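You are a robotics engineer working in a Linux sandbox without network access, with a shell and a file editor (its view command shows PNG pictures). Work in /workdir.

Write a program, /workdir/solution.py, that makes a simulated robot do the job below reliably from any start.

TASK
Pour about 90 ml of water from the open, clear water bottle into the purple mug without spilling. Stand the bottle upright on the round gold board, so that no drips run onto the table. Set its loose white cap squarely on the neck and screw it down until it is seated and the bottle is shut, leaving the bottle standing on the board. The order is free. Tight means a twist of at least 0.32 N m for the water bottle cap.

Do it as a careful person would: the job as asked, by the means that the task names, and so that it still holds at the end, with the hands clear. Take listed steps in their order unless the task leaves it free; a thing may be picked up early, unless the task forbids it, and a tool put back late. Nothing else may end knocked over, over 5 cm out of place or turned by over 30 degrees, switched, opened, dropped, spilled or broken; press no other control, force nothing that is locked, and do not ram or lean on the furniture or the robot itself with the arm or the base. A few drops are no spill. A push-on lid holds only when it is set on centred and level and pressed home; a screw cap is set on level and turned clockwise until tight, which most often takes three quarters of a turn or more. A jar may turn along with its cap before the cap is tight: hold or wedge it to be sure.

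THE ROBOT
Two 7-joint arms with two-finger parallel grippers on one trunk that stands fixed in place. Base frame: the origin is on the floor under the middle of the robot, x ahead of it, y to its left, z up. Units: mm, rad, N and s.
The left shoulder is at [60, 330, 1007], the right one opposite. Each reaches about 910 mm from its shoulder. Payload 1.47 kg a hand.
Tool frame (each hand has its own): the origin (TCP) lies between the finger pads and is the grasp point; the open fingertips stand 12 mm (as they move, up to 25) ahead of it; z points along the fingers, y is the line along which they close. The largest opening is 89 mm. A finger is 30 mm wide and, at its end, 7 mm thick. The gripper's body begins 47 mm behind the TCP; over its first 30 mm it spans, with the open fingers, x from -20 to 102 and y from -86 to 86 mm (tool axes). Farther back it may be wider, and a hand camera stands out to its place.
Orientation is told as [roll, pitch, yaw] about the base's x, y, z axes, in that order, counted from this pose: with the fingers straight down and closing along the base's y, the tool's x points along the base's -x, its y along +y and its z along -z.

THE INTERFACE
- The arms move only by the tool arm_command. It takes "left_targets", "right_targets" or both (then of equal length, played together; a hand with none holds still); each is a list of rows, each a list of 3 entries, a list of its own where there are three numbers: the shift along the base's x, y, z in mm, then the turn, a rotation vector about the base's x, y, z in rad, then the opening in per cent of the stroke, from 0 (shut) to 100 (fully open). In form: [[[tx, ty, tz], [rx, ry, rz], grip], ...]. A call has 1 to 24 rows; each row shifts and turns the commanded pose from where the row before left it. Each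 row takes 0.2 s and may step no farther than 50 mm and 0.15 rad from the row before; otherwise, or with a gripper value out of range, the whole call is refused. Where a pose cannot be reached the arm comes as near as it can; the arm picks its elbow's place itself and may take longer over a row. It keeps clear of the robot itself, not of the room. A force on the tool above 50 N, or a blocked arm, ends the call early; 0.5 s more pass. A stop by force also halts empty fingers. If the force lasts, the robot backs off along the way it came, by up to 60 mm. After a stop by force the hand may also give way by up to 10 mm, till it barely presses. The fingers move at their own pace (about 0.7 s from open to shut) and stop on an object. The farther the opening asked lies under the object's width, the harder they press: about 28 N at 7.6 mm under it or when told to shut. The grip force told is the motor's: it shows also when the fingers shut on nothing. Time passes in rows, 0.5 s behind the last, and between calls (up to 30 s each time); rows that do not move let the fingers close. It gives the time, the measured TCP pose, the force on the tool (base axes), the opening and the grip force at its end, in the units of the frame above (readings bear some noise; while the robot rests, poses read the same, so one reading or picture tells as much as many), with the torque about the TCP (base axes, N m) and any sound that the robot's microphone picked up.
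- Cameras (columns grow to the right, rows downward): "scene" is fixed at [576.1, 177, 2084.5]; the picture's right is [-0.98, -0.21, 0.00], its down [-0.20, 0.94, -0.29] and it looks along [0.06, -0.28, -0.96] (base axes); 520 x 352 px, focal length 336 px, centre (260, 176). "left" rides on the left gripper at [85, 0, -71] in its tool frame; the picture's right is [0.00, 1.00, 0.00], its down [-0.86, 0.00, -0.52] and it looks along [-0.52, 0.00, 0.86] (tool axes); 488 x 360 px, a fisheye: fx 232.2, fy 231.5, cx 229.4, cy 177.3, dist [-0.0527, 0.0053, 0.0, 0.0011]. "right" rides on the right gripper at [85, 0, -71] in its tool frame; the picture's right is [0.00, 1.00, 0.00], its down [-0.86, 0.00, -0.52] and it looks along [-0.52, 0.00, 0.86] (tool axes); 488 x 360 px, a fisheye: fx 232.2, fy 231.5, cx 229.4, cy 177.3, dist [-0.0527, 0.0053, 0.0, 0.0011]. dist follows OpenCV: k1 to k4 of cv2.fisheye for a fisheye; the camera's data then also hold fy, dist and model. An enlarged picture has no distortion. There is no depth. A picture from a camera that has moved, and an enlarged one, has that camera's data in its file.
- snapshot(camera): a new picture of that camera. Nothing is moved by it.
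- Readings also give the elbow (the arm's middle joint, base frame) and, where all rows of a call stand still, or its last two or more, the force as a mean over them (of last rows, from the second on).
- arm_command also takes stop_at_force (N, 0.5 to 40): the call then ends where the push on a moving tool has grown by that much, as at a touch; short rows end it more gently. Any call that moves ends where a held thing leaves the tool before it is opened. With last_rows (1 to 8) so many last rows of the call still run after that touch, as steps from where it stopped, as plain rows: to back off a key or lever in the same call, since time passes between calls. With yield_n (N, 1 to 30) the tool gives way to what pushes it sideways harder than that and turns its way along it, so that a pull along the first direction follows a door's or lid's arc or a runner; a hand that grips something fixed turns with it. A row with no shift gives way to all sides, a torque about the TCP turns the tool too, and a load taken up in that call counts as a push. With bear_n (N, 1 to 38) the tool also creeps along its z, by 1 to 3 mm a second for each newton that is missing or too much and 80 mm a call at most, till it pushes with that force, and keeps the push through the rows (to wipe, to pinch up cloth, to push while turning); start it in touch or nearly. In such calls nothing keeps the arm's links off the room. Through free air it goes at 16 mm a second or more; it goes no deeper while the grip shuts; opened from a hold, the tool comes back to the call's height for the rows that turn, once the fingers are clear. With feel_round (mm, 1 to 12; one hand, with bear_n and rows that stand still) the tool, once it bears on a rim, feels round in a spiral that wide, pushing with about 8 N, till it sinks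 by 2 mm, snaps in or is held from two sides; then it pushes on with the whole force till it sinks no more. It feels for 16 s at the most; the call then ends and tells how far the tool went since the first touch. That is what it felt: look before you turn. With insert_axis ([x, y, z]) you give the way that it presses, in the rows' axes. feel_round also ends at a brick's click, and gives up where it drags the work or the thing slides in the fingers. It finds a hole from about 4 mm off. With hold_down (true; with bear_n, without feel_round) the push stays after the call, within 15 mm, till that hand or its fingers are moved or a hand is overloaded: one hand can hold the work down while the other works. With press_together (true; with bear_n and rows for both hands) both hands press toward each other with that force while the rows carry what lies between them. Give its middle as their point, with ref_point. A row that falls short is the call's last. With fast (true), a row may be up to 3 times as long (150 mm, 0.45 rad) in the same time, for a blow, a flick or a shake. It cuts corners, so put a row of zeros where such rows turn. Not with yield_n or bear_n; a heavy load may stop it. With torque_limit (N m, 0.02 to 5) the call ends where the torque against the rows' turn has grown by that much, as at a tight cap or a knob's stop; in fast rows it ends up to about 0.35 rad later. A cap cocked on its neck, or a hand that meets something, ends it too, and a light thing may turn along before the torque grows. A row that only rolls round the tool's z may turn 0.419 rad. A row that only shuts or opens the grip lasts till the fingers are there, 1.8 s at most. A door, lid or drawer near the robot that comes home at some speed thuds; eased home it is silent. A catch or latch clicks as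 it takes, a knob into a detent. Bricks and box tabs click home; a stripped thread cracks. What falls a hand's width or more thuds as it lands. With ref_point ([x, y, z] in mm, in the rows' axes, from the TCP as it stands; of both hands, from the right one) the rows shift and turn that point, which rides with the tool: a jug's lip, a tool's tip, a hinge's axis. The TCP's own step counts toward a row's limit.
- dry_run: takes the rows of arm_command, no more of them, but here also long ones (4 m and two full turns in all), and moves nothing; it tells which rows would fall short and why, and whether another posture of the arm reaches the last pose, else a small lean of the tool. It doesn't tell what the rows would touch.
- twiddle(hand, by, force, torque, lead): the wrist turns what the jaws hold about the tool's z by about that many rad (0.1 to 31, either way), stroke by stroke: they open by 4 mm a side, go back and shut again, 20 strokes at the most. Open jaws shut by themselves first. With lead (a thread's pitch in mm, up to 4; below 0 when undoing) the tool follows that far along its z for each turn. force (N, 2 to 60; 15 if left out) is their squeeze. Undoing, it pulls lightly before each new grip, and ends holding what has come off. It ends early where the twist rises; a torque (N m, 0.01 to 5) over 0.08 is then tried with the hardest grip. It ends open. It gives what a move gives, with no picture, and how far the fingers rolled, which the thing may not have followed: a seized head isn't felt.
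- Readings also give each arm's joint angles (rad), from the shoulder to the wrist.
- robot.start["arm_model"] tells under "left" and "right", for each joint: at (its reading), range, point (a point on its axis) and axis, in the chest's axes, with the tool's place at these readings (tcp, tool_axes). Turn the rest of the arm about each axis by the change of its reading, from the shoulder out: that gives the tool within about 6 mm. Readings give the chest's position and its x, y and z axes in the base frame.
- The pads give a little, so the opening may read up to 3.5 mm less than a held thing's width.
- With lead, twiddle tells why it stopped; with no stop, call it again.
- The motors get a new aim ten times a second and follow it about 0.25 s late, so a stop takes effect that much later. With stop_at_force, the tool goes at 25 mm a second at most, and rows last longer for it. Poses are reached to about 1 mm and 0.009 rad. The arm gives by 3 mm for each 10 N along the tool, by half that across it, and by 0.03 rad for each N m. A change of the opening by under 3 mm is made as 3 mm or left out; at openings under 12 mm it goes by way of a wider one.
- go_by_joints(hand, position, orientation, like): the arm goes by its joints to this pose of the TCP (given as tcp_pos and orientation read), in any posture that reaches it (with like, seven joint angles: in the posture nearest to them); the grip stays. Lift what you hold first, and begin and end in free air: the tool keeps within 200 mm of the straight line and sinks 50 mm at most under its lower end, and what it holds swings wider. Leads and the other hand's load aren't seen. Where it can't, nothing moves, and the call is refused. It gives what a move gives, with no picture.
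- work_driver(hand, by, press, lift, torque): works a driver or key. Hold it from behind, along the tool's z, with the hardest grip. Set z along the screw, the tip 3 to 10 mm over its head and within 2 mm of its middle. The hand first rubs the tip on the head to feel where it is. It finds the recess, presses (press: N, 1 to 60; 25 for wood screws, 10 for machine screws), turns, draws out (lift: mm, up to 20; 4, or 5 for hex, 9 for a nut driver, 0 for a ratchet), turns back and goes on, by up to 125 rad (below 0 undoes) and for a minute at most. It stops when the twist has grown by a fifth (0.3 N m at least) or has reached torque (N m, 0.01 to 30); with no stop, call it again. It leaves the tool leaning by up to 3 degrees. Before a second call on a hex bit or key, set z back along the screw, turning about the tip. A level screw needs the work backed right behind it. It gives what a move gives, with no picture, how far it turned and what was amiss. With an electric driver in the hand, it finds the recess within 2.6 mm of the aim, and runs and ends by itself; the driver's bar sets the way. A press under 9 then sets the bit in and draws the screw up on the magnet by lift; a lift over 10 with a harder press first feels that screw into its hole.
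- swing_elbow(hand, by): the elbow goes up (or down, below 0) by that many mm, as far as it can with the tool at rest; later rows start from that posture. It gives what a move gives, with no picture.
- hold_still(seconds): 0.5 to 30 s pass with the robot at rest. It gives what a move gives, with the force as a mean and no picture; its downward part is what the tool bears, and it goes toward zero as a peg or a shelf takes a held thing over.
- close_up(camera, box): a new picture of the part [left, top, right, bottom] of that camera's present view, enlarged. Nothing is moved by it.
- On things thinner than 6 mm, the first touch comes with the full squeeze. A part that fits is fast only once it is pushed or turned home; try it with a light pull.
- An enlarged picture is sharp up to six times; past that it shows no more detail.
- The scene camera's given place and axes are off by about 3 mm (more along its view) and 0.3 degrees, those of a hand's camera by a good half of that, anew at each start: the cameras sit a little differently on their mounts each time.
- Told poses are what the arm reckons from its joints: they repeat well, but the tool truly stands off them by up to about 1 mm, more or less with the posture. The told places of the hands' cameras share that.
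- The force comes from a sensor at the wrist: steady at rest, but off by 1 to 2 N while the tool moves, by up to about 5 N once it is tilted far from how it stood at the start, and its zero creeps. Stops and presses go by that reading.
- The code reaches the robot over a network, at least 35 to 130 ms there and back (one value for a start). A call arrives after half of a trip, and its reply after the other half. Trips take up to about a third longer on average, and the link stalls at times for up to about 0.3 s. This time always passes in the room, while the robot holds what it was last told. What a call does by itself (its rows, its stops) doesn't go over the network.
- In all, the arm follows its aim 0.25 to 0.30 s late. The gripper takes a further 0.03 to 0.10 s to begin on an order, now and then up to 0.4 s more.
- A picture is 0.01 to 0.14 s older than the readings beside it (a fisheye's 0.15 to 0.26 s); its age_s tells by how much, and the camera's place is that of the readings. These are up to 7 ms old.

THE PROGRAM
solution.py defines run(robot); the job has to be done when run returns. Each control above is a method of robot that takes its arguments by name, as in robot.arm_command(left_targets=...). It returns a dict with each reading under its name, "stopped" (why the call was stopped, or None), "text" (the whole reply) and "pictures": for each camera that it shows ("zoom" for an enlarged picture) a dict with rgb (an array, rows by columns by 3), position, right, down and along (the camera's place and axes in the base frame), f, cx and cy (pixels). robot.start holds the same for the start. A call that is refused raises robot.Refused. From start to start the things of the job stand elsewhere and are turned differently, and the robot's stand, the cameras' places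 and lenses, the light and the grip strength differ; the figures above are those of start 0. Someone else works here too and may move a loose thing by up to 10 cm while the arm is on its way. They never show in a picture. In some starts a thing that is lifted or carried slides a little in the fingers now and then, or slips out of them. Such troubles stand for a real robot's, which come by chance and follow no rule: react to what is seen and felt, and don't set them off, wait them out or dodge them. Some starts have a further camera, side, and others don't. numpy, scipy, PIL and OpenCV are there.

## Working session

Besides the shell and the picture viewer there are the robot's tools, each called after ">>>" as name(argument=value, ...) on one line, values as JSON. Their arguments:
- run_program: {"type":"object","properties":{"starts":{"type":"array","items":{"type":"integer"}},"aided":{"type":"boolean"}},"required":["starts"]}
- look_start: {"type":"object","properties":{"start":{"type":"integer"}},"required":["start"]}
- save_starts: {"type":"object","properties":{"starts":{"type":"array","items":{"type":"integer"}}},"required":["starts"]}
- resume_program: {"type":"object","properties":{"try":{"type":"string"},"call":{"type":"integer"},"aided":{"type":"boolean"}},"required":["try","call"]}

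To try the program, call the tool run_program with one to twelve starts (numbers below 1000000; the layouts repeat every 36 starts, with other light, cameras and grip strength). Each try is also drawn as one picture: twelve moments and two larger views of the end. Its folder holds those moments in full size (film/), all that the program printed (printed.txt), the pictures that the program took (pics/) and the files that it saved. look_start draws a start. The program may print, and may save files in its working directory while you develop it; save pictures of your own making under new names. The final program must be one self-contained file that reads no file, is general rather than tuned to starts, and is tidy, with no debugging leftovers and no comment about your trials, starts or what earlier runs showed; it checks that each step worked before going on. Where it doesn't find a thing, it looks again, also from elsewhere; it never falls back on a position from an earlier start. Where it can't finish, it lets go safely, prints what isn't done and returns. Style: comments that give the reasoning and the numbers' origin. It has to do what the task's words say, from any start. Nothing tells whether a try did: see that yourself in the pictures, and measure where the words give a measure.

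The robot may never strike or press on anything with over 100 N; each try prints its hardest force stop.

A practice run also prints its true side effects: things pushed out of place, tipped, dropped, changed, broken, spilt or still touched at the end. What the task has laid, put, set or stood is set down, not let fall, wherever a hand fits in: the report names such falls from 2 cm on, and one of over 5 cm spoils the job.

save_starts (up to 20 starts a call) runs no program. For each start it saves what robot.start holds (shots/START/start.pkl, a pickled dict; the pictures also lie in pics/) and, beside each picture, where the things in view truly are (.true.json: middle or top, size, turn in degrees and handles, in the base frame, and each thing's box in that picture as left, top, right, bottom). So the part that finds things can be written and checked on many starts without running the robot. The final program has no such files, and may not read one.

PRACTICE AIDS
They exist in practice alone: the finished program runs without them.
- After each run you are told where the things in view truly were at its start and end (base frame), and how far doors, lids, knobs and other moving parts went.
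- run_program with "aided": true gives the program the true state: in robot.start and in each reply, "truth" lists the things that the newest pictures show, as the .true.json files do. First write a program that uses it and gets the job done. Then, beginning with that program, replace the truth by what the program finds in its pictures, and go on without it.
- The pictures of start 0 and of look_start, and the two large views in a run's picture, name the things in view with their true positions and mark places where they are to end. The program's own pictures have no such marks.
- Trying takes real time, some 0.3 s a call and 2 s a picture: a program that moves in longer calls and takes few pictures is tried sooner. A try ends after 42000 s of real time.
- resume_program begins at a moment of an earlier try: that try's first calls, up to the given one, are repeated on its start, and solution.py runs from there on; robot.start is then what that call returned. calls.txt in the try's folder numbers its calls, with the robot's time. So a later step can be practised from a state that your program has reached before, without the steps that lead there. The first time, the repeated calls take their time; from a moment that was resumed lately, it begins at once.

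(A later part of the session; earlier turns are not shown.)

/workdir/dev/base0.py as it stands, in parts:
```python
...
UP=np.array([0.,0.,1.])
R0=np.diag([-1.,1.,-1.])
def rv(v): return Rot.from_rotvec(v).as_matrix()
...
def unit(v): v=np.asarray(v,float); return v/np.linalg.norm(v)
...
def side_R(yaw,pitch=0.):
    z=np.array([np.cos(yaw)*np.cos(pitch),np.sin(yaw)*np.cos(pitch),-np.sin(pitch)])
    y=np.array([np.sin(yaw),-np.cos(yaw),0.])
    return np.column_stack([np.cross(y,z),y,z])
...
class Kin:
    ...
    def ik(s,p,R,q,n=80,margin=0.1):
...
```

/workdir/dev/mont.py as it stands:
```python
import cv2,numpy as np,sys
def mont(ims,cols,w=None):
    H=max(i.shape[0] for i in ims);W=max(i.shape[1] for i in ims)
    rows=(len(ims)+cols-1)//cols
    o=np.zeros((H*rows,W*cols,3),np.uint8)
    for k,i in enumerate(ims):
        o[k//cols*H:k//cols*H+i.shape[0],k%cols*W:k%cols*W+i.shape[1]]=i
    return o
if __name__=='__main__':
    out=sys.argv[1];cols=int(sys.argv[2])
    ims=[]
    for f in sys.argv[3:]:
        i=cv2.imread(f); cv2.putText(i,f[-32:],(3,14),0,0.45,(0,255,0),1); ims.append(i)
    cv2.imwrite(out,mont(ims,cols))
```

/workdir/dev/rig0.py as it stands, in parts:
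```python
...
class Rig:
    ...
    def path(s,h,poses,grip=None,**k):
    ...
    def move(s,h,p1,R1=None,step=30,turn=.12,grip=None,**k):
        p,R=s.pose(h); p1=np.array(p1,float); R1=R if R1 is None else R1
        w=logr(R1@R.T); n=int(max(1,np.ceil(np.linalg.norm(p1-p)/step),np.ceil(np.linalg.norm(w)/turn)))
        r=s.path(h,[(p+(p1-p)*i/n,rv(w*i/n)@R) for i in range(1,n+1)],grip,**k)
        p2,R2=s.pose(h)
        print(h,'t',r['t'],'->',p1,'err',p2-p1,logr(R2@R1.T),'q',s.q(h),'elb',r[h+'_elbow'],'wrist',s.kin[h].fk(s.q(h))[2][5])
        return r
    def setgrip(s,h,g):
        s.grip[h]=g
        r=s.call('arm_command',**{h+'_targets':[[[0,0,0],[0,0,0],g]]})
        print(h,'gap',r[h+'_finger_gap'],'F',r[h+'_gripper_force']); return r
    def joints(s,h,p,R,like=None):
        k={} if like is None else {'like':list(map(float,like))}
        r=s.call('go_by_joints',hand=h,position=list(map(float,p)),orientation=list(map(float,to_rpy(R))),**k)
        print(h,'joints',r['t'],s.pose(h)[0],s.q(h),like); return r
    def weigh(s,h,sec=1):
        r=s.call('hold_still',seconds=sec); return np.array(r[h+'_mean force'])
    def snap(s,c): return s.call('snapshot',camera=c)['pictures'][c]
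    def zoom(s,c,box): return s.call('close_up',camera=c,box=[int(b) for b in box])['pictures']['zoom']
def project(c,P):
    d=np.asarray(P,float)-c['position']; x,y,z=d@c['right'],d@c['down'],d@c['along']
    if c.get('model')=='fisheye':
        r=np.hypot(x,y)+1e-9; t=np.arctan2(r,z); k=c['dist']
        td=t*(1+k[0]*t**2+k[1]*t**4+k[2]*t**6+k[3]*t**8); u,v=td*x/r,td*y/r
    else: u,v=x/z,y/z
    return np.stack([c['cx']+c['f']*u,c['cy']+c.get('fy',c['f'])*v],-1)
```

```bash
cd /workdir; cat > dev/e1.py <<'E'
def zoom_at(g,cam,c,P,half):
    u,v=project(c,P); H,W=c['rgb'].shape[:2]
    return g.zoom(cam,[max(0,u-half),max(0,v-half),min(W,u+half),min(H,v+half)])
def run(robot):
    g=Rig(robot); T=g.truth; sc=robot.start['pictures']['scene']
    B=np.array(T['water bottle']['centre']); M=np.array(T['purple mug']['centre'])
    sh=np.array([60,-330,1007.])
    def rad(p): return np.arctan2(p[1]-sh[1],p[0]-sh[0])
    g.move('left',[330,480,1260],rv([0,0,0.9])@R0,step=45)
    p=np.array([480,-200,1220.]); R=side_R(rad(p)+.5)
    q=g.kin['right'].ik(p,R,[0.2,0.1,-0.1,2.3,2.3,1.0,-2.5]); 
    g.joints('right',p,R,q)
    g.snap('right')
    R=side_R(rad(B)+.45); G=np.array([B[0],B[1],1015.])
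    pre=G-R[:,2]*200
    g.move('right',pre+[0,0,100],R)
    g.snap('right')
    g.move('right',pre-[0,0,40],R)
    c=g.snap('right'); zoom_at(g,'right',c,B,110); zoom_at(g,'right',c,B+[0,0,85],40)
    g.move('right',G-R[:,2]*100,R)
    g.snap('right')
    g.move('right',G,R,step=20)
    g.snap('right')
    print('w0',g.weigh('right',2),g.weigh('right',2))
    g.setgrip('right',66)
    print(g.last['text'])
    g.move('right',G+[0,0,20],R,step=10)
    for i in range(5): print('w1',g.weigh('right',1),g.last['right_torque'])
    g.snap('right'); print(T['water bottle'])
    g.move('right',G+[0,0,60],R,step=10)
    for i in range(5): print('w1',g.weigh('right',1),g.last['right_torque'])
    yaw=rad(M)+.55; R=side_R(yaw); d=np.array([np.sin(yaw),-np.cos(yaw),0])
    mid=np.array([640,-80,1075.]); g.move('right',mid,side_R(rad(mid)+.5))
    g.move('right',np.r_[M[:2],1040]-d*120,R)
    g.snap('right'); g.snap('scene')
    pl=np.array([560,-40,1150.]); Rl=side_R(-1.2,0.0)
    q=g.kin['left'].ik(pl,Rl,[0.2,0.1,-0.1,2.3,2.3,1.0,-2.5]); 
    g.joints('left',np.array([520,150,1200.]),side_R(-1.0),q)
    g.move('left',pl,Rl)
    cl=g.snap('left'); zoom_at(g,'left',cl,np.r_[M[:2],1000]-d*60,90)
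    for i in range(5): print('w2',g.weigh('right',1),g.last['right_torque'])
    print(T)
E
cat > dev/mk.sh <<'E'
#!/bin/bash
cd /workdir
python3 - <<'P' > /tmp/s0.py
import pickle
s=pickle.load(open('/workdir/shots/0/start.pkl','rb'))
print('START0=',{k:s[k] for k in ('arm_model','chest axes','chest position')})
P
cat dev/base0.py /tmp/s0.py dev/rig0.py "$@" > solution.py
E
chmod +x dev/mk.sh; dev/mk.sh dev/e1.py
```

```text
(no output)
```

>>> run_program(starts=[0], aided=true)

```text
start 0: the program ran to its end; ended at 57 s after 42 calls; force stops 0; side effects: water bottle is still touched; picture: runs/004_start0/film.png
truly, at the start (base frame, mm): water bottle middle [520.0, 235.0, 1006.0], turned -71.0 degrees; purple mug middle [606.0, -446.0, 946.0], turned -161.0 degrees; gold cake board middle [867.0, -63.0, 901.0], turned 20.0 degrees; water bottle cap middle [588.0, -118.0, 907.0], turned 0.0 degrees
truly, at the end (base frame, mm): water bottle middle [566.0, -333.0, 1030.0], turned -131.0 degrees; purple mug middle [606.0, -446.0, 946.0], turned -161.0 degrees; gold cake board middle [867.0, -63.0, 901.0], turned 20.0 degrees; water bottle cap middle [588.0, -118.0, 907.0], turned 0.0 degrees
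s 47.4 [ 520.1  150.  1199.9] [ 0.073 -0.435 -0.033  2.4    1.822  1.005 -2.04 ] [ 0.369  0.007  0.057  2.081  2.038  0.899 -2.253]
left t 49.5 -> [ 560.  -40. 1150.] err [-0.3 -0.4  0.3] [-0.    -0.     0.001] q [ 0.239  0.005  0.19   2.08   2.039  0.894 -2.251] elb [108.9, 307.9, 1299.8] wrist [ 414.878  167.721 1198.719]
w2 [-0.93  0.33 -4.38] [0.08, -0.29, -0.07]
w2 [-0.92  0.33 -4.41] [0.08, -0.3, -0.05]
w2 [-0.91  0.35 -4.4 ] [0.08, -0.29, -0.05]
w2 [-0.9   0.38 -4.41] [0.08, -0.31, -0.05]
w2 [-0.88  0.38 -4.39] [0.07, -0.28, -0.07]
{'water bottle': {'name': 'water bottle', 'centre': [566.0, -333.0, 1030.0], 'size': [65.0, 63.0, 212.0], 'yaw': -131.0, 'tilt': 0, 'foot_top_z': [924.0, 1136.0]}, 'purple mug': {'name': 'purple mug', 'centre': [606.0, -446.0, 946.0], 'size': [115.0, 76.0, 91.0], 'yaw': -161.0, 'tilt': 0, 'foot_top_z': [900.0, 991.0], 'handles': [[559.0, -463.0, 952.0]]}, 'gold cake board': {'name': 'gold cake board', 'centre': [867.0, -63.0, 901.0], 'size': [240.0, 240.0, 3.0], 'yaw': 20.0, 'tilt': 0, 'foot_top_z': [900.0, 903.0]}, 'water bottle cap': {'name': 'water bottle cap', 'centre': [588.0, -118.0, 907.0], 'size': [32.0, 32.0, 14.0], 'yaw': 0.0, 'tilt': 0, 'foot_top_z': [900.0, 914.0]}, 'shaker cup': {'name': 'shaker cup', 'centre': [335.0, 780.0, 1005.0], 'size': [92.0, 90.0, 170.0], 'yaw': 0.0, 'tilt': 0, 'foot_top_z': [920.0, 1090.0]}, 'shaker lid': {'name': 'shaker lid', 'centre': [335.0, 780.0, 1093.0], 'size': [98.0, 98.0, 44.0], 'yaw': 0.0, 'tilt': 0, 'foot_top_z': [1071.0, 1115.0]}, 'clear cake dome': {'name': 'clear cake dome', 'centre': [782.0, 422.0, 949.0], 'size': [196.0, 192.0, 80.0], 'yaw': 0.0, 'tilt': 0, 'foot_top_z': [909.0, 989.0]}, 'chocolate cake': {'name': 'chocolate cake', 'centre': [782.0, 422.0, 934.0], 'size': [156.0, 156.0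, 52.0], 'yaw': 0.0, 'tilt': 0, 'foot_top_z': [908.0, 960.0]}, 'black cake base': {'name': 'black cake base', 'centre': [782.0, 422.0, 910.0], 'size': [216.0, 211.0, 20.0], 'yaw': 0.0, 'tilt': 0, 'foot_top_z': [900.0, 920.0]}, 'lid': {'name': 'lid', 'centre': [758.0, 580.0, 1028.0], 'size': [22.0, 22.0, 16.0], 'yaw': 0.0, 'tilt': 0, 'foot_top_z': [1020.0, 1036.0]}, 'vanilla essence bottle': {'name': 'vanilla essence bottle', 'centre': [758.0, 580.0, 966.0], 'size': [38.0, 38.0, 133.0], 'yaw': 0.0, 'tilt': 0, 'foot_top_z': [900.0, 1033.0]}, 'eggshell': {'name': 'eggshell', 'centre': [936.0, 367.0, 918.0], 'size': [40.0, 39.0, 34.0], 'yaw': 1.0, 'tilt': 32, 'foot_top_z': [891.0, 946.0]}}
```

```bash
cd /workdir; cut -c1-330 runs/004_start0/printed.txt | grep -v "^left_\|^chest"| head -70; ls runs/004_start0/pics/*.png | xargs -n1 basename | tr '\n' ' '; python3 dev/mont.py dev/m1.png 4 $(ls runs/004_start0/pics/*.png | tail -n +4)
```

```text
left t 2.2 -> [ 330.  480. 1260.] err [-0.5  0.4 -0.6] [ 0.     0.    -0.001] q [ 0.585 -0.51  -0.618  1.499 -0.323  2.049 -2.367] elb [-10.9, 413.9, 1284.0] wrist [ 253.944  471.469 1506.127]
right joints 5.2 [ 480.  -200.8 1220. ] [ 0.18  -0.724 -0.112  2.55   1.796  0.724 -1.967] [ 0.196 -0.725 -0.119  2.547  1.795  0.713 -1.966]
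right t 7.7 -> [ 473.759   40.419 1115.   ] err [-0.559  1.681 -0.1  ] [-0.     0.     0.001] q [ 0.382 -0.134  0.059  2.334  2.016  1.049 -2.318] elb [69.9, -322.0, 1304.2] wrist [ 362.763 -185.957 1165.32 ]
right t 9.3 -> [473.759  40.419 975.   ] err [ 0.441 -0.619 -0.4  ] [-0.  0. -0.] q [ 0.358  0.168  0.047  2.402  2.124  1.239 -2.667] elb [153.1, -293.1, 1287.0] wrist [ 382.875 -192.179 1040.949]
right t 10.9 -> [ 496.88   137.709 1015.   ] err [ 0.32  -0.009 -0.2  ] [-0.    -0.     0.001] q [ 0.475  0.26   0.14   2.131  2.243  1.016 -2.602] elb [167.9, -265.8, 1277.0] wrist [ 402.407  -93.724 1079.959]
right t 12.6 -> [ 520.  235. 1015.] err [-0.1  0.2 -0.5] [-0.    -0.    -0.001] q [ 0.59   0.494  0.183  1.785  2.309  0.841 -2.611] elb [207.9, -219.1, 1241.0] wrist [ 425.985    3.422 1079.321]
w0 [-1.27  0.63 -2.01] [-1.25  0.63 -1.95]
right gap 61.1 F 8.7
t: 19.5
right_tcp_pos: [519.8, 234.7, 1015.0]
right_orientation: [2.912, 1.571, 1.106]
right_ft_force: [-1.6, 0.3, -1.8]
right_mean force: [-1.41, 0.45, -1.92]
right_torque: [0.23, -0.09, -0.17]
right_finger_gap: 61.1
right_gripper_force: 8.7
right_joint angles: [0.59, 0.492, 0.183, 1.787, 2.309, 0.841, -2.611]
right_elbow: [207.0, -220.0, 1241.0]
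right joints allow a turn about the tool's z of: [6.283, -0.524]
right t 20.7 -> [ 520.  235. 1035.] err [0.4 0.4 0.1] [-0.    -0.    -0.002] q [ 0.593  0.461  0.185  1.775  2.29   0.81  -2.571] elb [201.0, -223.4, 1246.2] wrist [ 423.492    4.461 1098.672]
w1 [-1.22  0.83 -4.35] [0.25, -0.08, -0.17]
w1 [-1.21  0.84 -4.32] [0.26, -0.09, -0.17]
w1 [-1.19  0.83 -4.33] [0.25, -0.08, -0.15]
w1 [-1.2   0.85 -4.33] [0.26, -0.08, -0.15]
w1 [-1.2   0.88 -4.33] [0.26, -0.08, -0.17]
{'name': 'water bottle', 'centre': [521.0, 236.0, 1026.0], 'size': [65.0, 63.0, 212.0], 'yaw': -71.0, 'tilt': 0, 'foot_top_z': [920.0, 1132.0]}
right t 29.9 -> [ 520.  235. 1075.] err [-0.6 -0.1  0. ] [ 0.001 -0.    -0.002] q [ 0.597  0.4    0.19   1.754  2.246  0.754 -2.491] elb [188.0, -231.0, 1256.9] wrist [ 417.609    5.174 1135.299]
w1 [-1.19  0.69 -4.3 ] [0.25, -0.1, -0.16]
w1 [-1.17  0.72 -4.3 ] [0.25, -0.09, -0.14]
w1 [-1.14  0.7  -4.31] [0.24, -0.09, -0.15]
w1 [-1.11  0.73 -4.29] [0.24, -0.1, -0.15]
w1 [-1.12  0.71 -4.25] [0.24, -0.1, -0.16]
right t 41.7 -> [ 640.  -80. 1075.] err [-0.6  1.6 -0.5] [0.    0.003 0.002] q [ 0.265  0.115 -0.051  2.142  2.222  0.934 -2.471] elb [143.0, -309.9, 1292.0] wrist [ 450.413 -244.325 1134.985]
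right t 44.1 -> [ 565.907 -332.896 1040.   ] err [ 0.393 -0.604  0.4  ] [-0.     0.     0.002] q [ 0.033 -0.262 -0.234  2.634  2.438  0.908 -2.728] elb [33.9, -343.1, 1303.1] wrist [ 323.2   -387.926 1109.423]
left joints 47.4 [ 520.1  150.  1199.9] [ 0.073 -0.435 -0.033  2.4    1.822  1.005 -2.04 ] [ 0.369  0.007  0.057  2.081  2.038  0.899 -2.253]
left t 49.5 -> [ 560.  -40. 1150.] err [-0.3 -0.4  0.3] [-0.    -0.     0.001] q [ 0.239  0.005  0.19   2.08   2.039  0.894 -2.251] elb [108.9, 307.9, 1299.8] wrist [ 414.878  167.721 1198.719]
w2 [-0.93  0.33 -4.38] [0.08, -0.29, -0.07]
w2 [-0.92  0.33 -4.41] [0.08, -0.3, -0.05]
w2 [-0.91  0.35 -4.4 ] [0.08, -0.29, -0.05]
w2 [-0.9   0.38 -4.41] [0.08, -0.31, -0.05]
w2 [-0.88  0.38 -4.39] [0.07, -0.28, -0.07]
{'water bottle': {'name': 'water bottle', 'centre': [566.0, -333.0, 1030.0], 'size': [65.0, 63.0, 212.0], 'yaw': -131.0, 'tilt': 0, 'foot_top_z': [924.0, 1136.0]}, 'purple mug': {'name': 'purple mug', 'centre': [606.0, -446.0, 946.0], 'size': [115.0, 76.0, 91.0], 'yaw': -161.0, 'tilt': 0, 'foot_top_z': [900.0, 991.0], 'handles':
000_left.png 000_right.png 000_scene.png 004_right.png 006_right.png 008_right.png 009_zoom.png 010_zoom.png 013_right.png 015_right.png 027_right.png 039_right.png 040_scene.png 044_left.png 045_zoom.png 
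```

View /workdir/dev/m1.png

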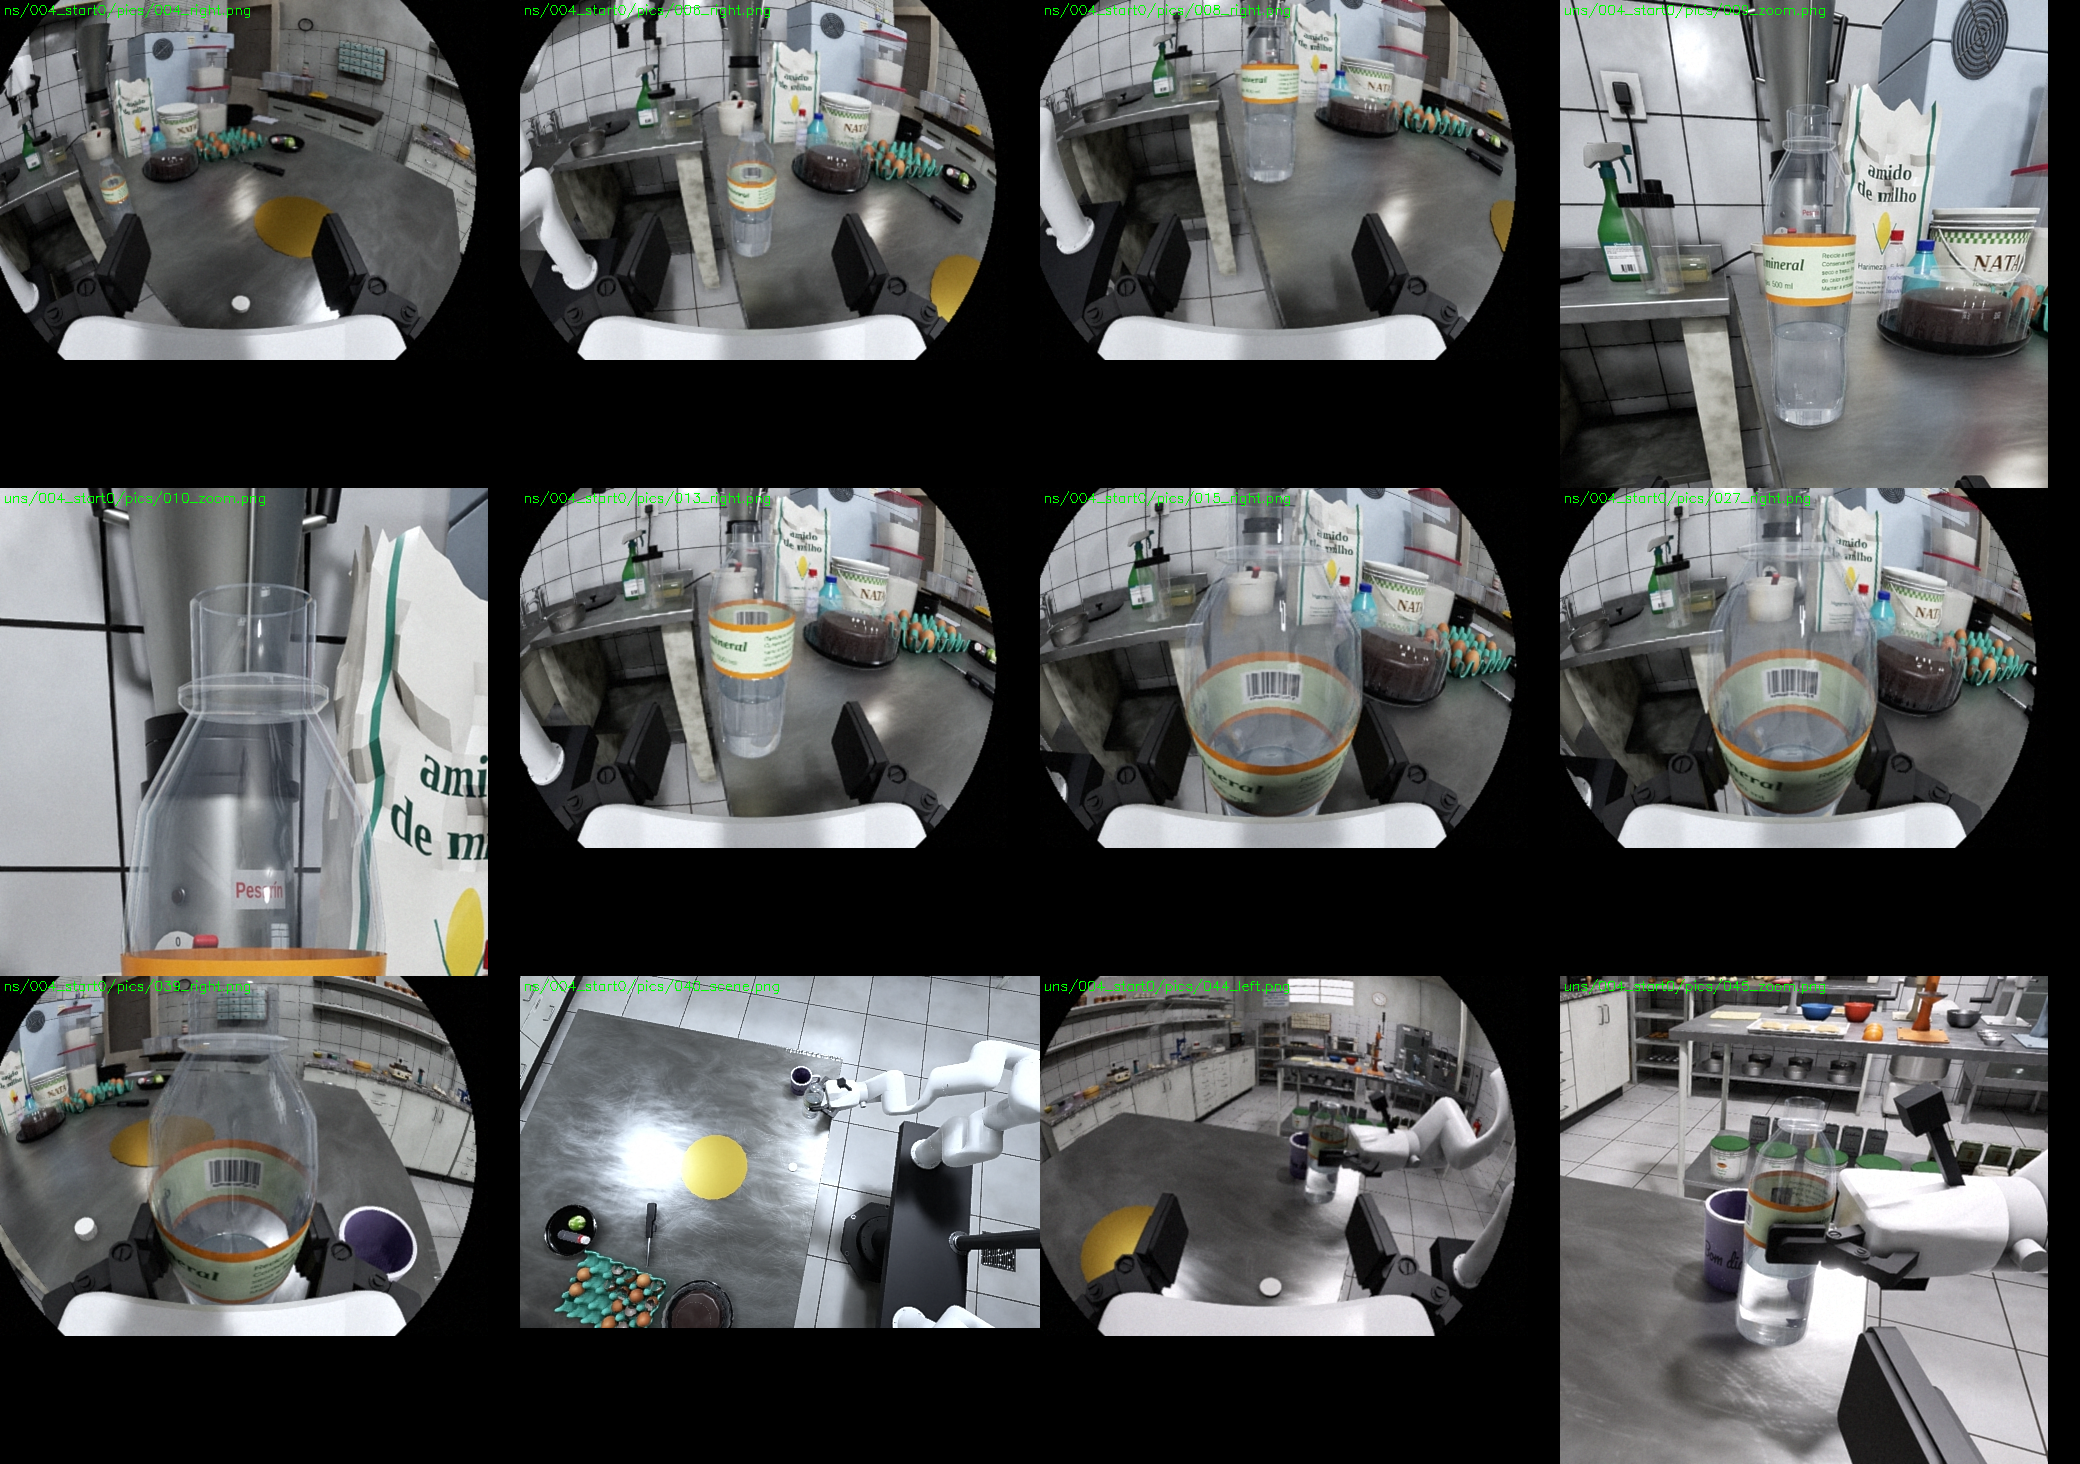

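```bash
cd /workdir; cat > dev/u.py <<'E'
import sys,json; sys.path.insert(0,'/workdir/dev')
from base0 import *
exec(open('/workdir/dev/rig0.py').read())
def load(f):
    c=json.load(open(f.replace('.png','.json')))
    for k in ('position','right','down','along','dist'):
        if k in c: c[k]=np.array(c[k],float)
    c['rgb']=cv2.imread(f)[:,:,::-1].copy(); return c
def ortho(c,O,ex,ez,xr,zr,s=4,grid=10):
    xs=np.arange(xr[0],xr[1],1/s); zs=np.arange(zr[1],zr[0],-1/s)
    P=O+xs[None,:,None]*ex+zs[:,None,None]*ez
    uv=project(c,P).astype(np.float32)-0.5
    im=cv2.remap(c['rgb'],uv[...,0],uv[...,1],cv2.INTER_CUBIC)[:,:,::-1].copy()
    if grid:
        for z in range(int(np.ceil(zr[0]/grid))*grid,int(zr[1]),grid):
            y=int((zr[1]-z)*s); cv2.line(im,(0,y),(25,y),(0,255,0),1); cv2.putText(im,str(z),(26,y+4),0,.4,(0,255,255),1)
        for x in range(int(np.ceil(xr[0]/grid))*grid,int(xr[1]),grid):
            u=int((x-xr[0])*s); im[::6,u]=(0,255,0); cv2.putText(im,str(x),(u-8,12),0,.4,(0,255,255),1)
    return im
E
cat > dev/p1.py <<'E'
from u import *
from mont import mont
O=np.array([520.3,235.3,900.]); ims=[]
for f,zr,s in (('009_zoom',(-15,225),5),('010_zoom',(130,220),13)):
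    c=load(f'runs/004_start0/pics/{f}.png'); d=unit((O-c['position'])*[1,1,0]); ex=np.cross(d,UP); print(c['position'],np.linalg.norm((O-c['position'])[:2]))
    ims.append(ortho(c,O,ex,UP,(-45,45) if s==5 else (-40,40),zr,s))
cv2.imwrite('dev/m1.png',np.hstack([np.pad(i,((0,1200-i.shape[0]),(0,0),(0,0))) for i in ims]))
E
python3 dev/p1.py
cat > dev/e2.py <<'E'
def zoom_at(g,cam,c,P,half):
    u,v=project(c,P); H,W=c['rgb'].shape[:2]
    return g.zoom(cam,[max(0,u-half),max(0,v-half),min(W,u+half),min(H,v+half)])
def run(robot):
    g=Rig(robot); T=g.truth; g.grip['right']=66
    M=np.array([606,-446,946.])
    g.setgrip('right',60)
    p,R=g.pose('right'); z=R[:,2]; d=R[:,1]; print(d)
    R=side_R(np.arctan2(z[1],z[0])); z=R[:,2]; d=R[:,1]
    # left looks from the far side
    g.move('left',[700,-120,1150],side_R(-1.45))
    cl=g.snap('left')
    def pose(t):
        Rt=rv(z*np.radians(t))@R
        lip=np.r_[M[:2],991+28+max(0,80-t)*1.2]-d*(8+max(0,70-t)*0.9)
        return lip-Rt@np.array([96,13,0]),Rt
    g.move('right',*pose(0))
    print('up',g.weigh('right',2))
    for t in [20,40,60,70,74,78]+list(range(80,99,1)):
        g.path('right',[pose(a) for a in np.linspace(prev if t!=20 else 0,t,4 if t<=70 else 2)[1:]]); prev=t
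        print(t,g.last['t'],g.last['right_ft_force'],[g.weigh('right',.5).tolist() for i in range(3)],g.last['right_torque'],[k for k in g.last if 'sound' in k or 'hear' in k])
        if t in (70,82,86,88,90,92,94,98): zoom_at(g,'left',cl,np.r_[M[:2],1000]-d*50,80); 
        if t in (86,90,94): g.snap('right')
    print(g.last['text'])
    g.path('right',[pose(a) for a in np.linspace(98,78,5)[1:]])
    print(78,g.last['t'],[g.weigh('right',.5).tolist() for i in range(3)])
    g.path('right',[pose(a) for a in np.linspace(78,0,14)[1:]])
    print(0,g.last['t'],[g.weigh('right',.5).tolist() for i in range(3)])
    zoom_at(g,'left',cl,np.r_[M[:2],1000]-d*50,80); 
    sc=g.snap('scene'); zoom_at(g,'scene',sc,M,30); g.snap('right')
    print(T['water bottle'],T['purple mug'],g.pose('right')[0])
E
dev/mk.sh dev/e2.py
```

```text
[ 457.9  -28.  1059.9] 270.5931447764337
[ 457.8  -27.9 1060. ] 270.5189272490928
```

View /workdir/dev/m1.png

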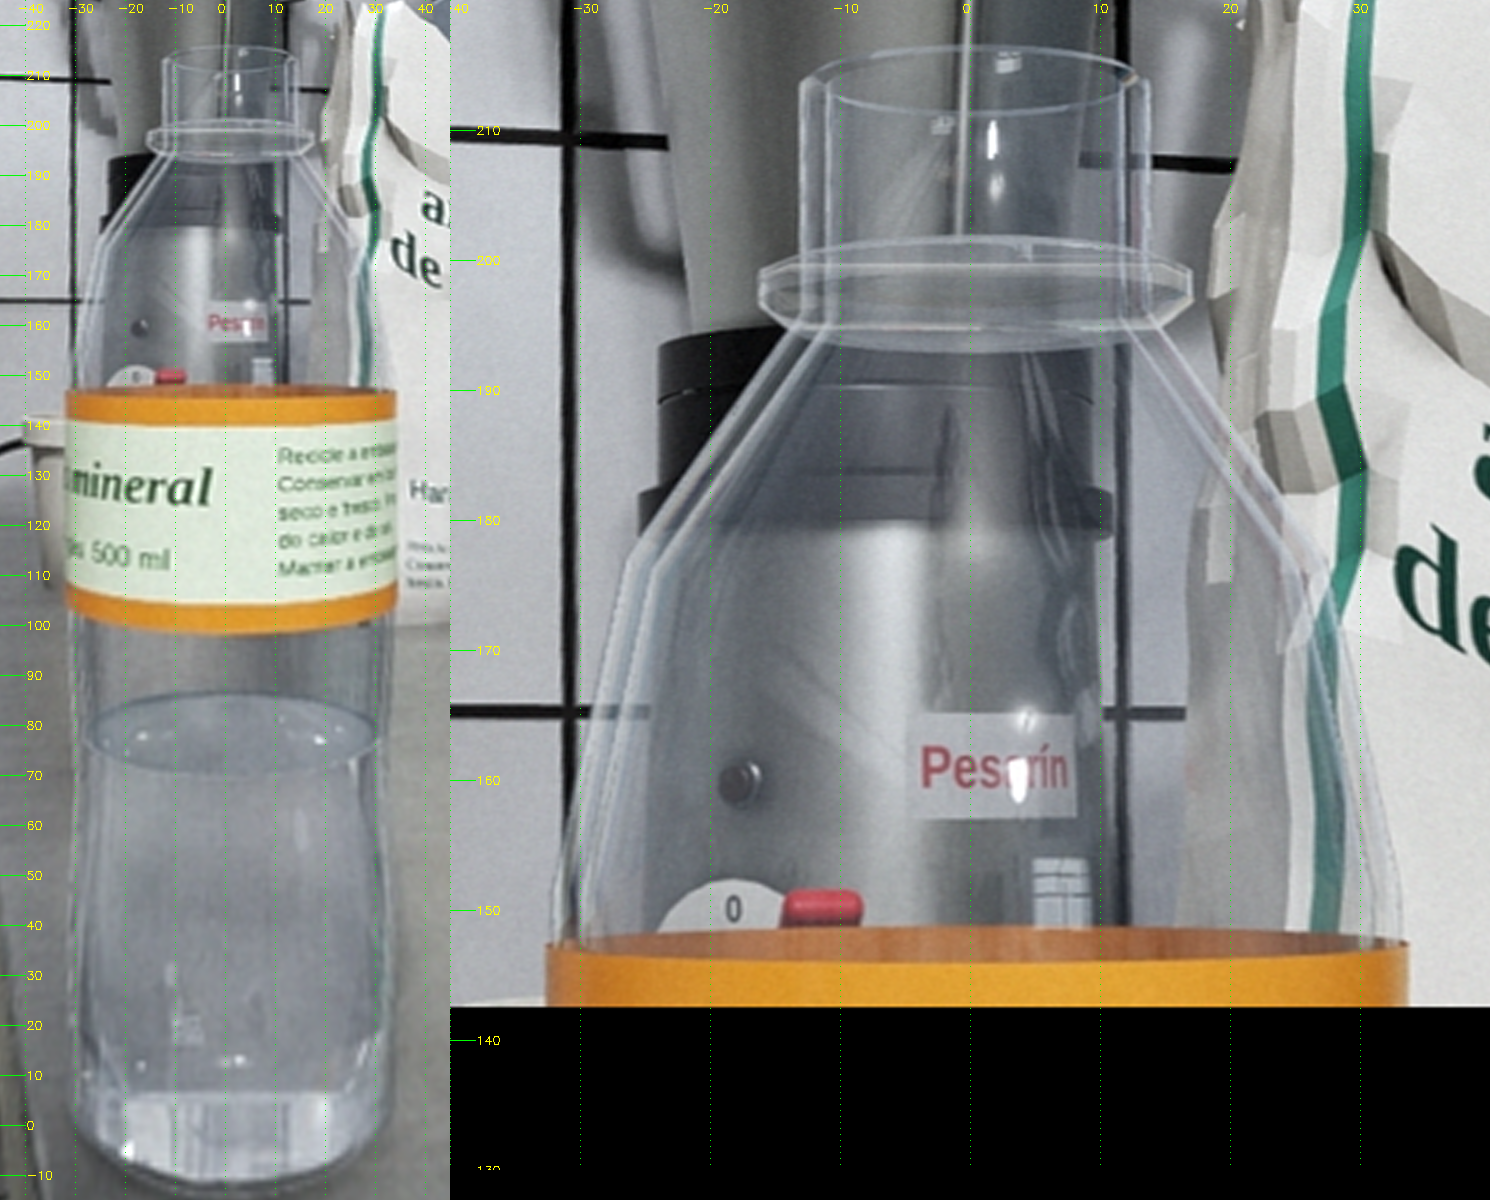

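>>> resume_program(try="runs/004_start0", call=42, aided=true)

```text
start 0: the program ran to its end; ended at 179 s after 128 calls; force stops 0; side effects: spilled 12 ml or g; water bottle is still touched; something was spilt; picture: runs/005_start0/film.png
truly, at the start (base frame, mm): water bottle middle [520.0, 235.0, 1006.0], turned -71.0 degrees; purple mug middle [606.0, -446.0, 946.0], turned -161.0 degrees; gold cake board middle [867.0, -63.0, 901.0], turned 20.0 degrees; water bottle cap middle [588.0, -118.0, 907.0], turned 0.0 degrees
truly, at the end (base frame, mm): water bottle middle [578.0, -367.0, 1013.0], turned -134.0 degrees; purple mug middle [606.0, -446.0, 946.0], turned -160.0 degrees; gold cake board middle [867.0, -63.0, 901.0], turned 20.0 degrees; water bottle cap middle [588.0, -118.0, 907.0], turned 0.0 degrees
[-0.73, 0.46, -4.42]] [0.04, -0.32, -0.08] []
89 128.5 [-0.9, 0.4, -4.5] [[-0.86, 0.41, -4.46], [-0.85, 0.42, -4.44], [-0.85, 0.39, -4.4]] [0.05, -0.34, -0.07] []
90 132.4 [-0.8, 0.4, -4.3] [[-0.78, 0.41, -4.31], [-0.79, 0.39, -4.21], [-0.78, 0.41, -4.14]] [0.06, -0.32, -0.06] []
91 136.5 [-0.8, 0.3, -4.1] [[-0.81, 0.41, -4.1], [-0.81, 0.41, -4.04], [-0.79, 0.42, -3.98]] [0.07, -0.35, -0.07] []
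92 140.5 [-0.8, 0.4, -3.9] [[-0.86, 0.44, -3.85], [-0.86, 0.42, -3.83], [-0.89, 0.41, -3.81]] [0.08, -0.33, -0.07] []
93 144.5 [-0.9, 0.3, -3.8] [[-0.86, 0.4, -3.73], [-0.84, 0.38, -3.69], [-0.84, 0.38, -3.65]] [0.09, -0.32, -0.07] []
94 148.4 [-1.0, 0.4, -3.8] [[-0.95, 0.39, -3.66], [-0.94, 0.38, -3.64], [-0.89, 0.4, -3.61]] [0.1, -0.35, -0.05] []
95 152.5 [-0.9, 0.4, -3.5] [[-0.84, 0.31, -3.32], [-0.84, 0.32, -3.24], [-0.84, 0.3, -3.18]] [0.08, -0.29, -0.03] []
96 156.5 [-0.7, 0.2, -3.3] [[-0.77, 0.27, -3.13], [-0.75, 0.26, -3.08], [-0.73, 0.26, -3.05]] [0.09, -0.3, -0.06] []
97 160.5 [-0.8, 0.3, -2.9] [[-0.85, 0.3, -2.93], [-0.87, 0.29, -2.9], [-0.85, 0.3, -2.89]] [0.09, -0.29, -0.04] []
98 164.5 [-0.8, 0.3, -3.1] [[-0.8, 0.34, -2.99], [-0.8, 0.32, -2.93], [-0.79, 0.33, -2.92]] [0.1, -0.3, -0.06] []
t: 167.6
left_tcp_pos: [699.9, -118.9, 1151.4]
left_orientation: [-2.951, 1.566, -1.257]
left_ft_force: [-0.5, 0.3, -0.1]
left_mean force: [-0.53, 0.32, -0.18]
left_torque: [0.04, -0.07, 0.08]
left_finger_gap: 88.7
left_gripper_force: 0.1
left_joint angles: [0.284, 0.702, 0.159, 1.162, 1.644, 1.037, -1.908]
left_elbow: [277.1, 258.1, 1197.2]
right_tcp_pos: [572.8, -350.0, 1045.8]
right_orientation: [-1.567, -0.149, 1.911]
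right_ft_force: [-0.7, 0.4, -2.8]
right_mean force: [-0.79, 0.33, -2.92]
right_torque: [0.1, -0.3, -0.06]
right_finger_gap: 58.9
right_gripper_force: 16.4
right_joint angles: [0.159, -0.255, -0.396, 2.594, 2.381, 0.883, -0.997]
right_elbow: [37.0, -354.2, 1303.0]
chest position: [-0.1, -0.1, 1006.9]
chest axes: [[1.0, 0.0, 0.0], [0.0, 1.0, 0.0], [0.0, 0.0, 1.0]]
78 169.1 [[-0.78, 0.37, -2.66], [-0.77, 0.4, -2.69], [-0.76, 0.39, -2.68]]
0 175.4 [[-0.9, 0.42, -2.86], [-0.91, 0.45, -2.84], [-0.91, 0.47, -2.84]]
{'name': 'water bottle', 'centre': [578.0, -367.0, 1013.0], 'size': [65.0, 63.0, 212.0], 'yaw': -134.0, 'tilt': 3, 'foot_top_z': [906.0, 1121.0]} {'name': 'purple mug', 'centre': [606.0, -446.0, 946.0], 'size': [115.0, 76.0, 91.0], 'yaw': -160.0, 'tilt': 0, 'foot_top_z': [900.0, 991.0], 'handles': [[559.0, -463.0, 952.0]]} [ 577.7 -367.2 1018.8]
```

```bash
cd /workdir; cut -c1-230 runs/005_start0/printed.txt | grep -v "^left_\|^chest\|^right_"| head -36;  python3 dev/mont.py dev/m1.png 4 $(ls runs/005_start0/pics/*zoom.png | tail -n 10) $(ls runs/005_start0/pics/*right.png | tail -n 3|head -2)
```

```text
right gap 59.2 F 18.5
[ 0.334 -0.943  0.   ]
left t 62.4 -> [ 700. -120. 1150.] err [0.  0.1 1.3] [-0.004 -0.001  0.005] q [ 0.286  0.702  0.159  1.161  1.644  1.037 -1.906] elb [276.9, 257.2, 1197.1] wrist [ 597.84   116.294 1175.027]
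right t 63.5 -> [ 577.955 -366.82  1019.   ] err [ 0.245 -0.18  -0.5  ] [-0.     0.     0.002] q [-0.014 -0.14  -0.295  2.592  2.356  1.025 -2.712] elb [68.9, -345.0, 1304.1] wrist [ 334.732 -420.452 1087.639]
up [-0.88  0.54 -4.21]
20 67.2 [-0.7, -3.0, 10.0] [[-0.45, -3.12, 9.88], [-0.48, -3.05, 9.89], [-0.48, -3.03, 9.86]] [-0.14, -0.31, -0.08] []
40 71.6 [-0.7, -1.9, 7.2] [[0.01, -1.3, 5.85], [0.0, -1.17, 5.75], [-0.03, -1.07, 5.75]] [0.37, -0.27, -0.12] []
60 76.0 [-1.0, 0.6, -4.2] [[-0.83, 0.56, -4.33], [-0.85, 0.55, -4.31], [-0.85, 0.54, -4.33]] [-0.03, -0.32, -0.1] []
70 80.5 [-0.8, 0.8, -4.4] [[-0.89, 0.71, -4.41], [-0.86, 0.72, -4.41], [-0.86, 0.76, -4.43]] [-0.02, -0.33, -0.1] []
74 84.5 [-0.8, 0.7, -4.4] [[-0.74, 0.68, -4.49], [-0.75, 0.68, -4.47], [-0.77, 0.69, -4.5]] [-0.01, -0.35, -0.09] []
78 88.5 [-0.8, 0.8, -4.6] [[-0.75, 0.72, -4.6], [-0.75, 0.71, -4.6], [-0.77, 0.72, -4.61]] [0.01, -0.36, -0.11] []
80 92.6 [-0.9, 0.6, -4.6] [[-0.93, 0.57, -4.6], [-0.9, 0.57, -4.59], [-0.87, 0.57, -4.59]] [0.0, -0.32, -0.07] []
81 96.5 [-0.7, 0.7, -4.3] [[-0.87, 0.54, -4.5], [-0.86, 0.5, -4.51], [-0.83, 0.52, -4.52]] [0.01, -0.32, -0.09] []
82 100.5 [-0.8, 0.4, -4.6] [[-0.81, 0.52, -4.53], [-0.81, 0.5, -4.49], [-0.79, 0.51, -4.48]] [0.01, -0.33, -0.08] []
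83 104.5 [-0.8, 0.6, -4.5] [[-0.89, 0.61, -4.52], [-0.87, 0.64, -4.49], [-0.87, 0.64, -4.5]] [0.02, -0.34, -0.09] []
84 108.5 [-0.7, 0.5, -4.4] [[-0.7, 0.54, -4.49], [-0.69, 0.53, -4.47], [-0.72, 0.53, -4.48]] [0.02, -0.33, -0.07] []
85 112.5 [-0.9, 0.5, -4.4] [[-0.7, 0.6, -4.41], [-0.68, 0.58, -4.42], [-0.73, 0.57, -4.43]] [0.02, -0.31, -0.08] []
86 116.4 [-1.0, 0.5, -4.4] [[-0.93, 0.48, -4.48], [-0.95, 0.48, -4.51], [-0.95, 0.45, -4.52]] [0.02, -0.33, -0.08] []
87 120.5 [-1.0, 0.4, -4.5] [[-0.91, 0.48, -4.5], [-0.89, 0.49, -4.51], [-0.89, 0.51, -4.5]] [0.03, -0.33, -0.08] []
88 124.5 [-0.9, 0.4, -4.4] [[-0.75, 0.49, -4.45], [-0.76, 0.48, -4.45], [-0.73, 0.46, -4.42]] [0.04, -0.32, -0.08] []
89 128.5 [-0.9, 0.4, -4.5] [[-0.86, 0.41, -4.46], [-0.85, 0.42, -4.44], [-0.85, 0.39, -4.4]] [0.05, -0.34, -0.07] []
90 132.4 [-0.8, 0.4, -4.3] [[-0.78, 0.41, -4.31], [-0.79, 0.39, -4.21], [-0.78, 0.41, -4.14]] [0.06, -0.32, -0.06] []
91 136.5 [-0.8, 0.3, -4.1] [[-0.81, 0.41, -4.1], [-0.81, 0.41, -4.04], [-0.79, 0.42, -3.98]] [0.07, -0.35, -0.07] []
92 140.5 [-0.8, 0.4, -3.9] [[-0.86, 0.44, -3.85], [-0.86, 0.42, -3.83], [-0.89, 0.41, -3.81]] [0.08, -0.33, -0.07] []
93 144.5 [-0.9, 0.3, -3.8] [[-0.86, 0.4, -3.73], [-0.84, 0.38, -3.69], [-0.84, 0.38, -3.65]] [0.09, -0.32, -0.07] []
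94 148.4 [-1.0, 0.4, -3.8] [[-0.95, 0.39, -3.66], [-0.94, 0.38, -3.64], [-0.89, 0.4, -3.61]] [0.1, -0.35, -0.05] []
95 152.5 [-0.9, 0.4, -3.5] [[-0.84, 0.31, -3.32], [-0.84, 0.32, -3.24], [-0.84, 0.3, -3.18]] [0.08, -0.29, -0.03] []
96 156.5 [-0.7, 0.2, -3.3] [[-0.77, 0.27, -3.13], [-0.75, 0.26, -3.08], [-0.73, 0.26, -3.05]] [0.09, -0.3, -0.06] []
97 160.5 [-0.8, 0.3, -2.9] [[-0.85, 0.3, -2.93], [-0.87, 0.29, -2.9], [-0.85, 0.3, -2.89]] [0.09, -0.29, -0.04] []
98 164.5 [-0.8, 0.3, -3.1] [[-0.8, 0.34, -2.99], [-0.8, 0.32, -2.93], [-0.79, 0.33, -2.92]] [0.1, -0.3, -0.06] []
t: 167.6
78 169.1 [[-0.78, 0.37, -2.66], [-0.77, 0.4, -2.69], [-0.76, 0.39, -2.68]]
0 175.4 [[-0.9, 0.42, -2.86], [-0.91, 0.45, -2.84], [-0.91, 0.47, -2.84]]
{'name': 'water bottle', 'centre': [578.0, -367.0, 1013.0], 'size': [65.0, 63.0, 212.0], 'yaw': -134.0, 'tilt': 3, 'foot_top_z': [906.0, 1121.0]} {'name': 'purple mug', 'centre': [606.0, -446.0, 946.0], 'size': [115.0, 76.0, 91.0]
```

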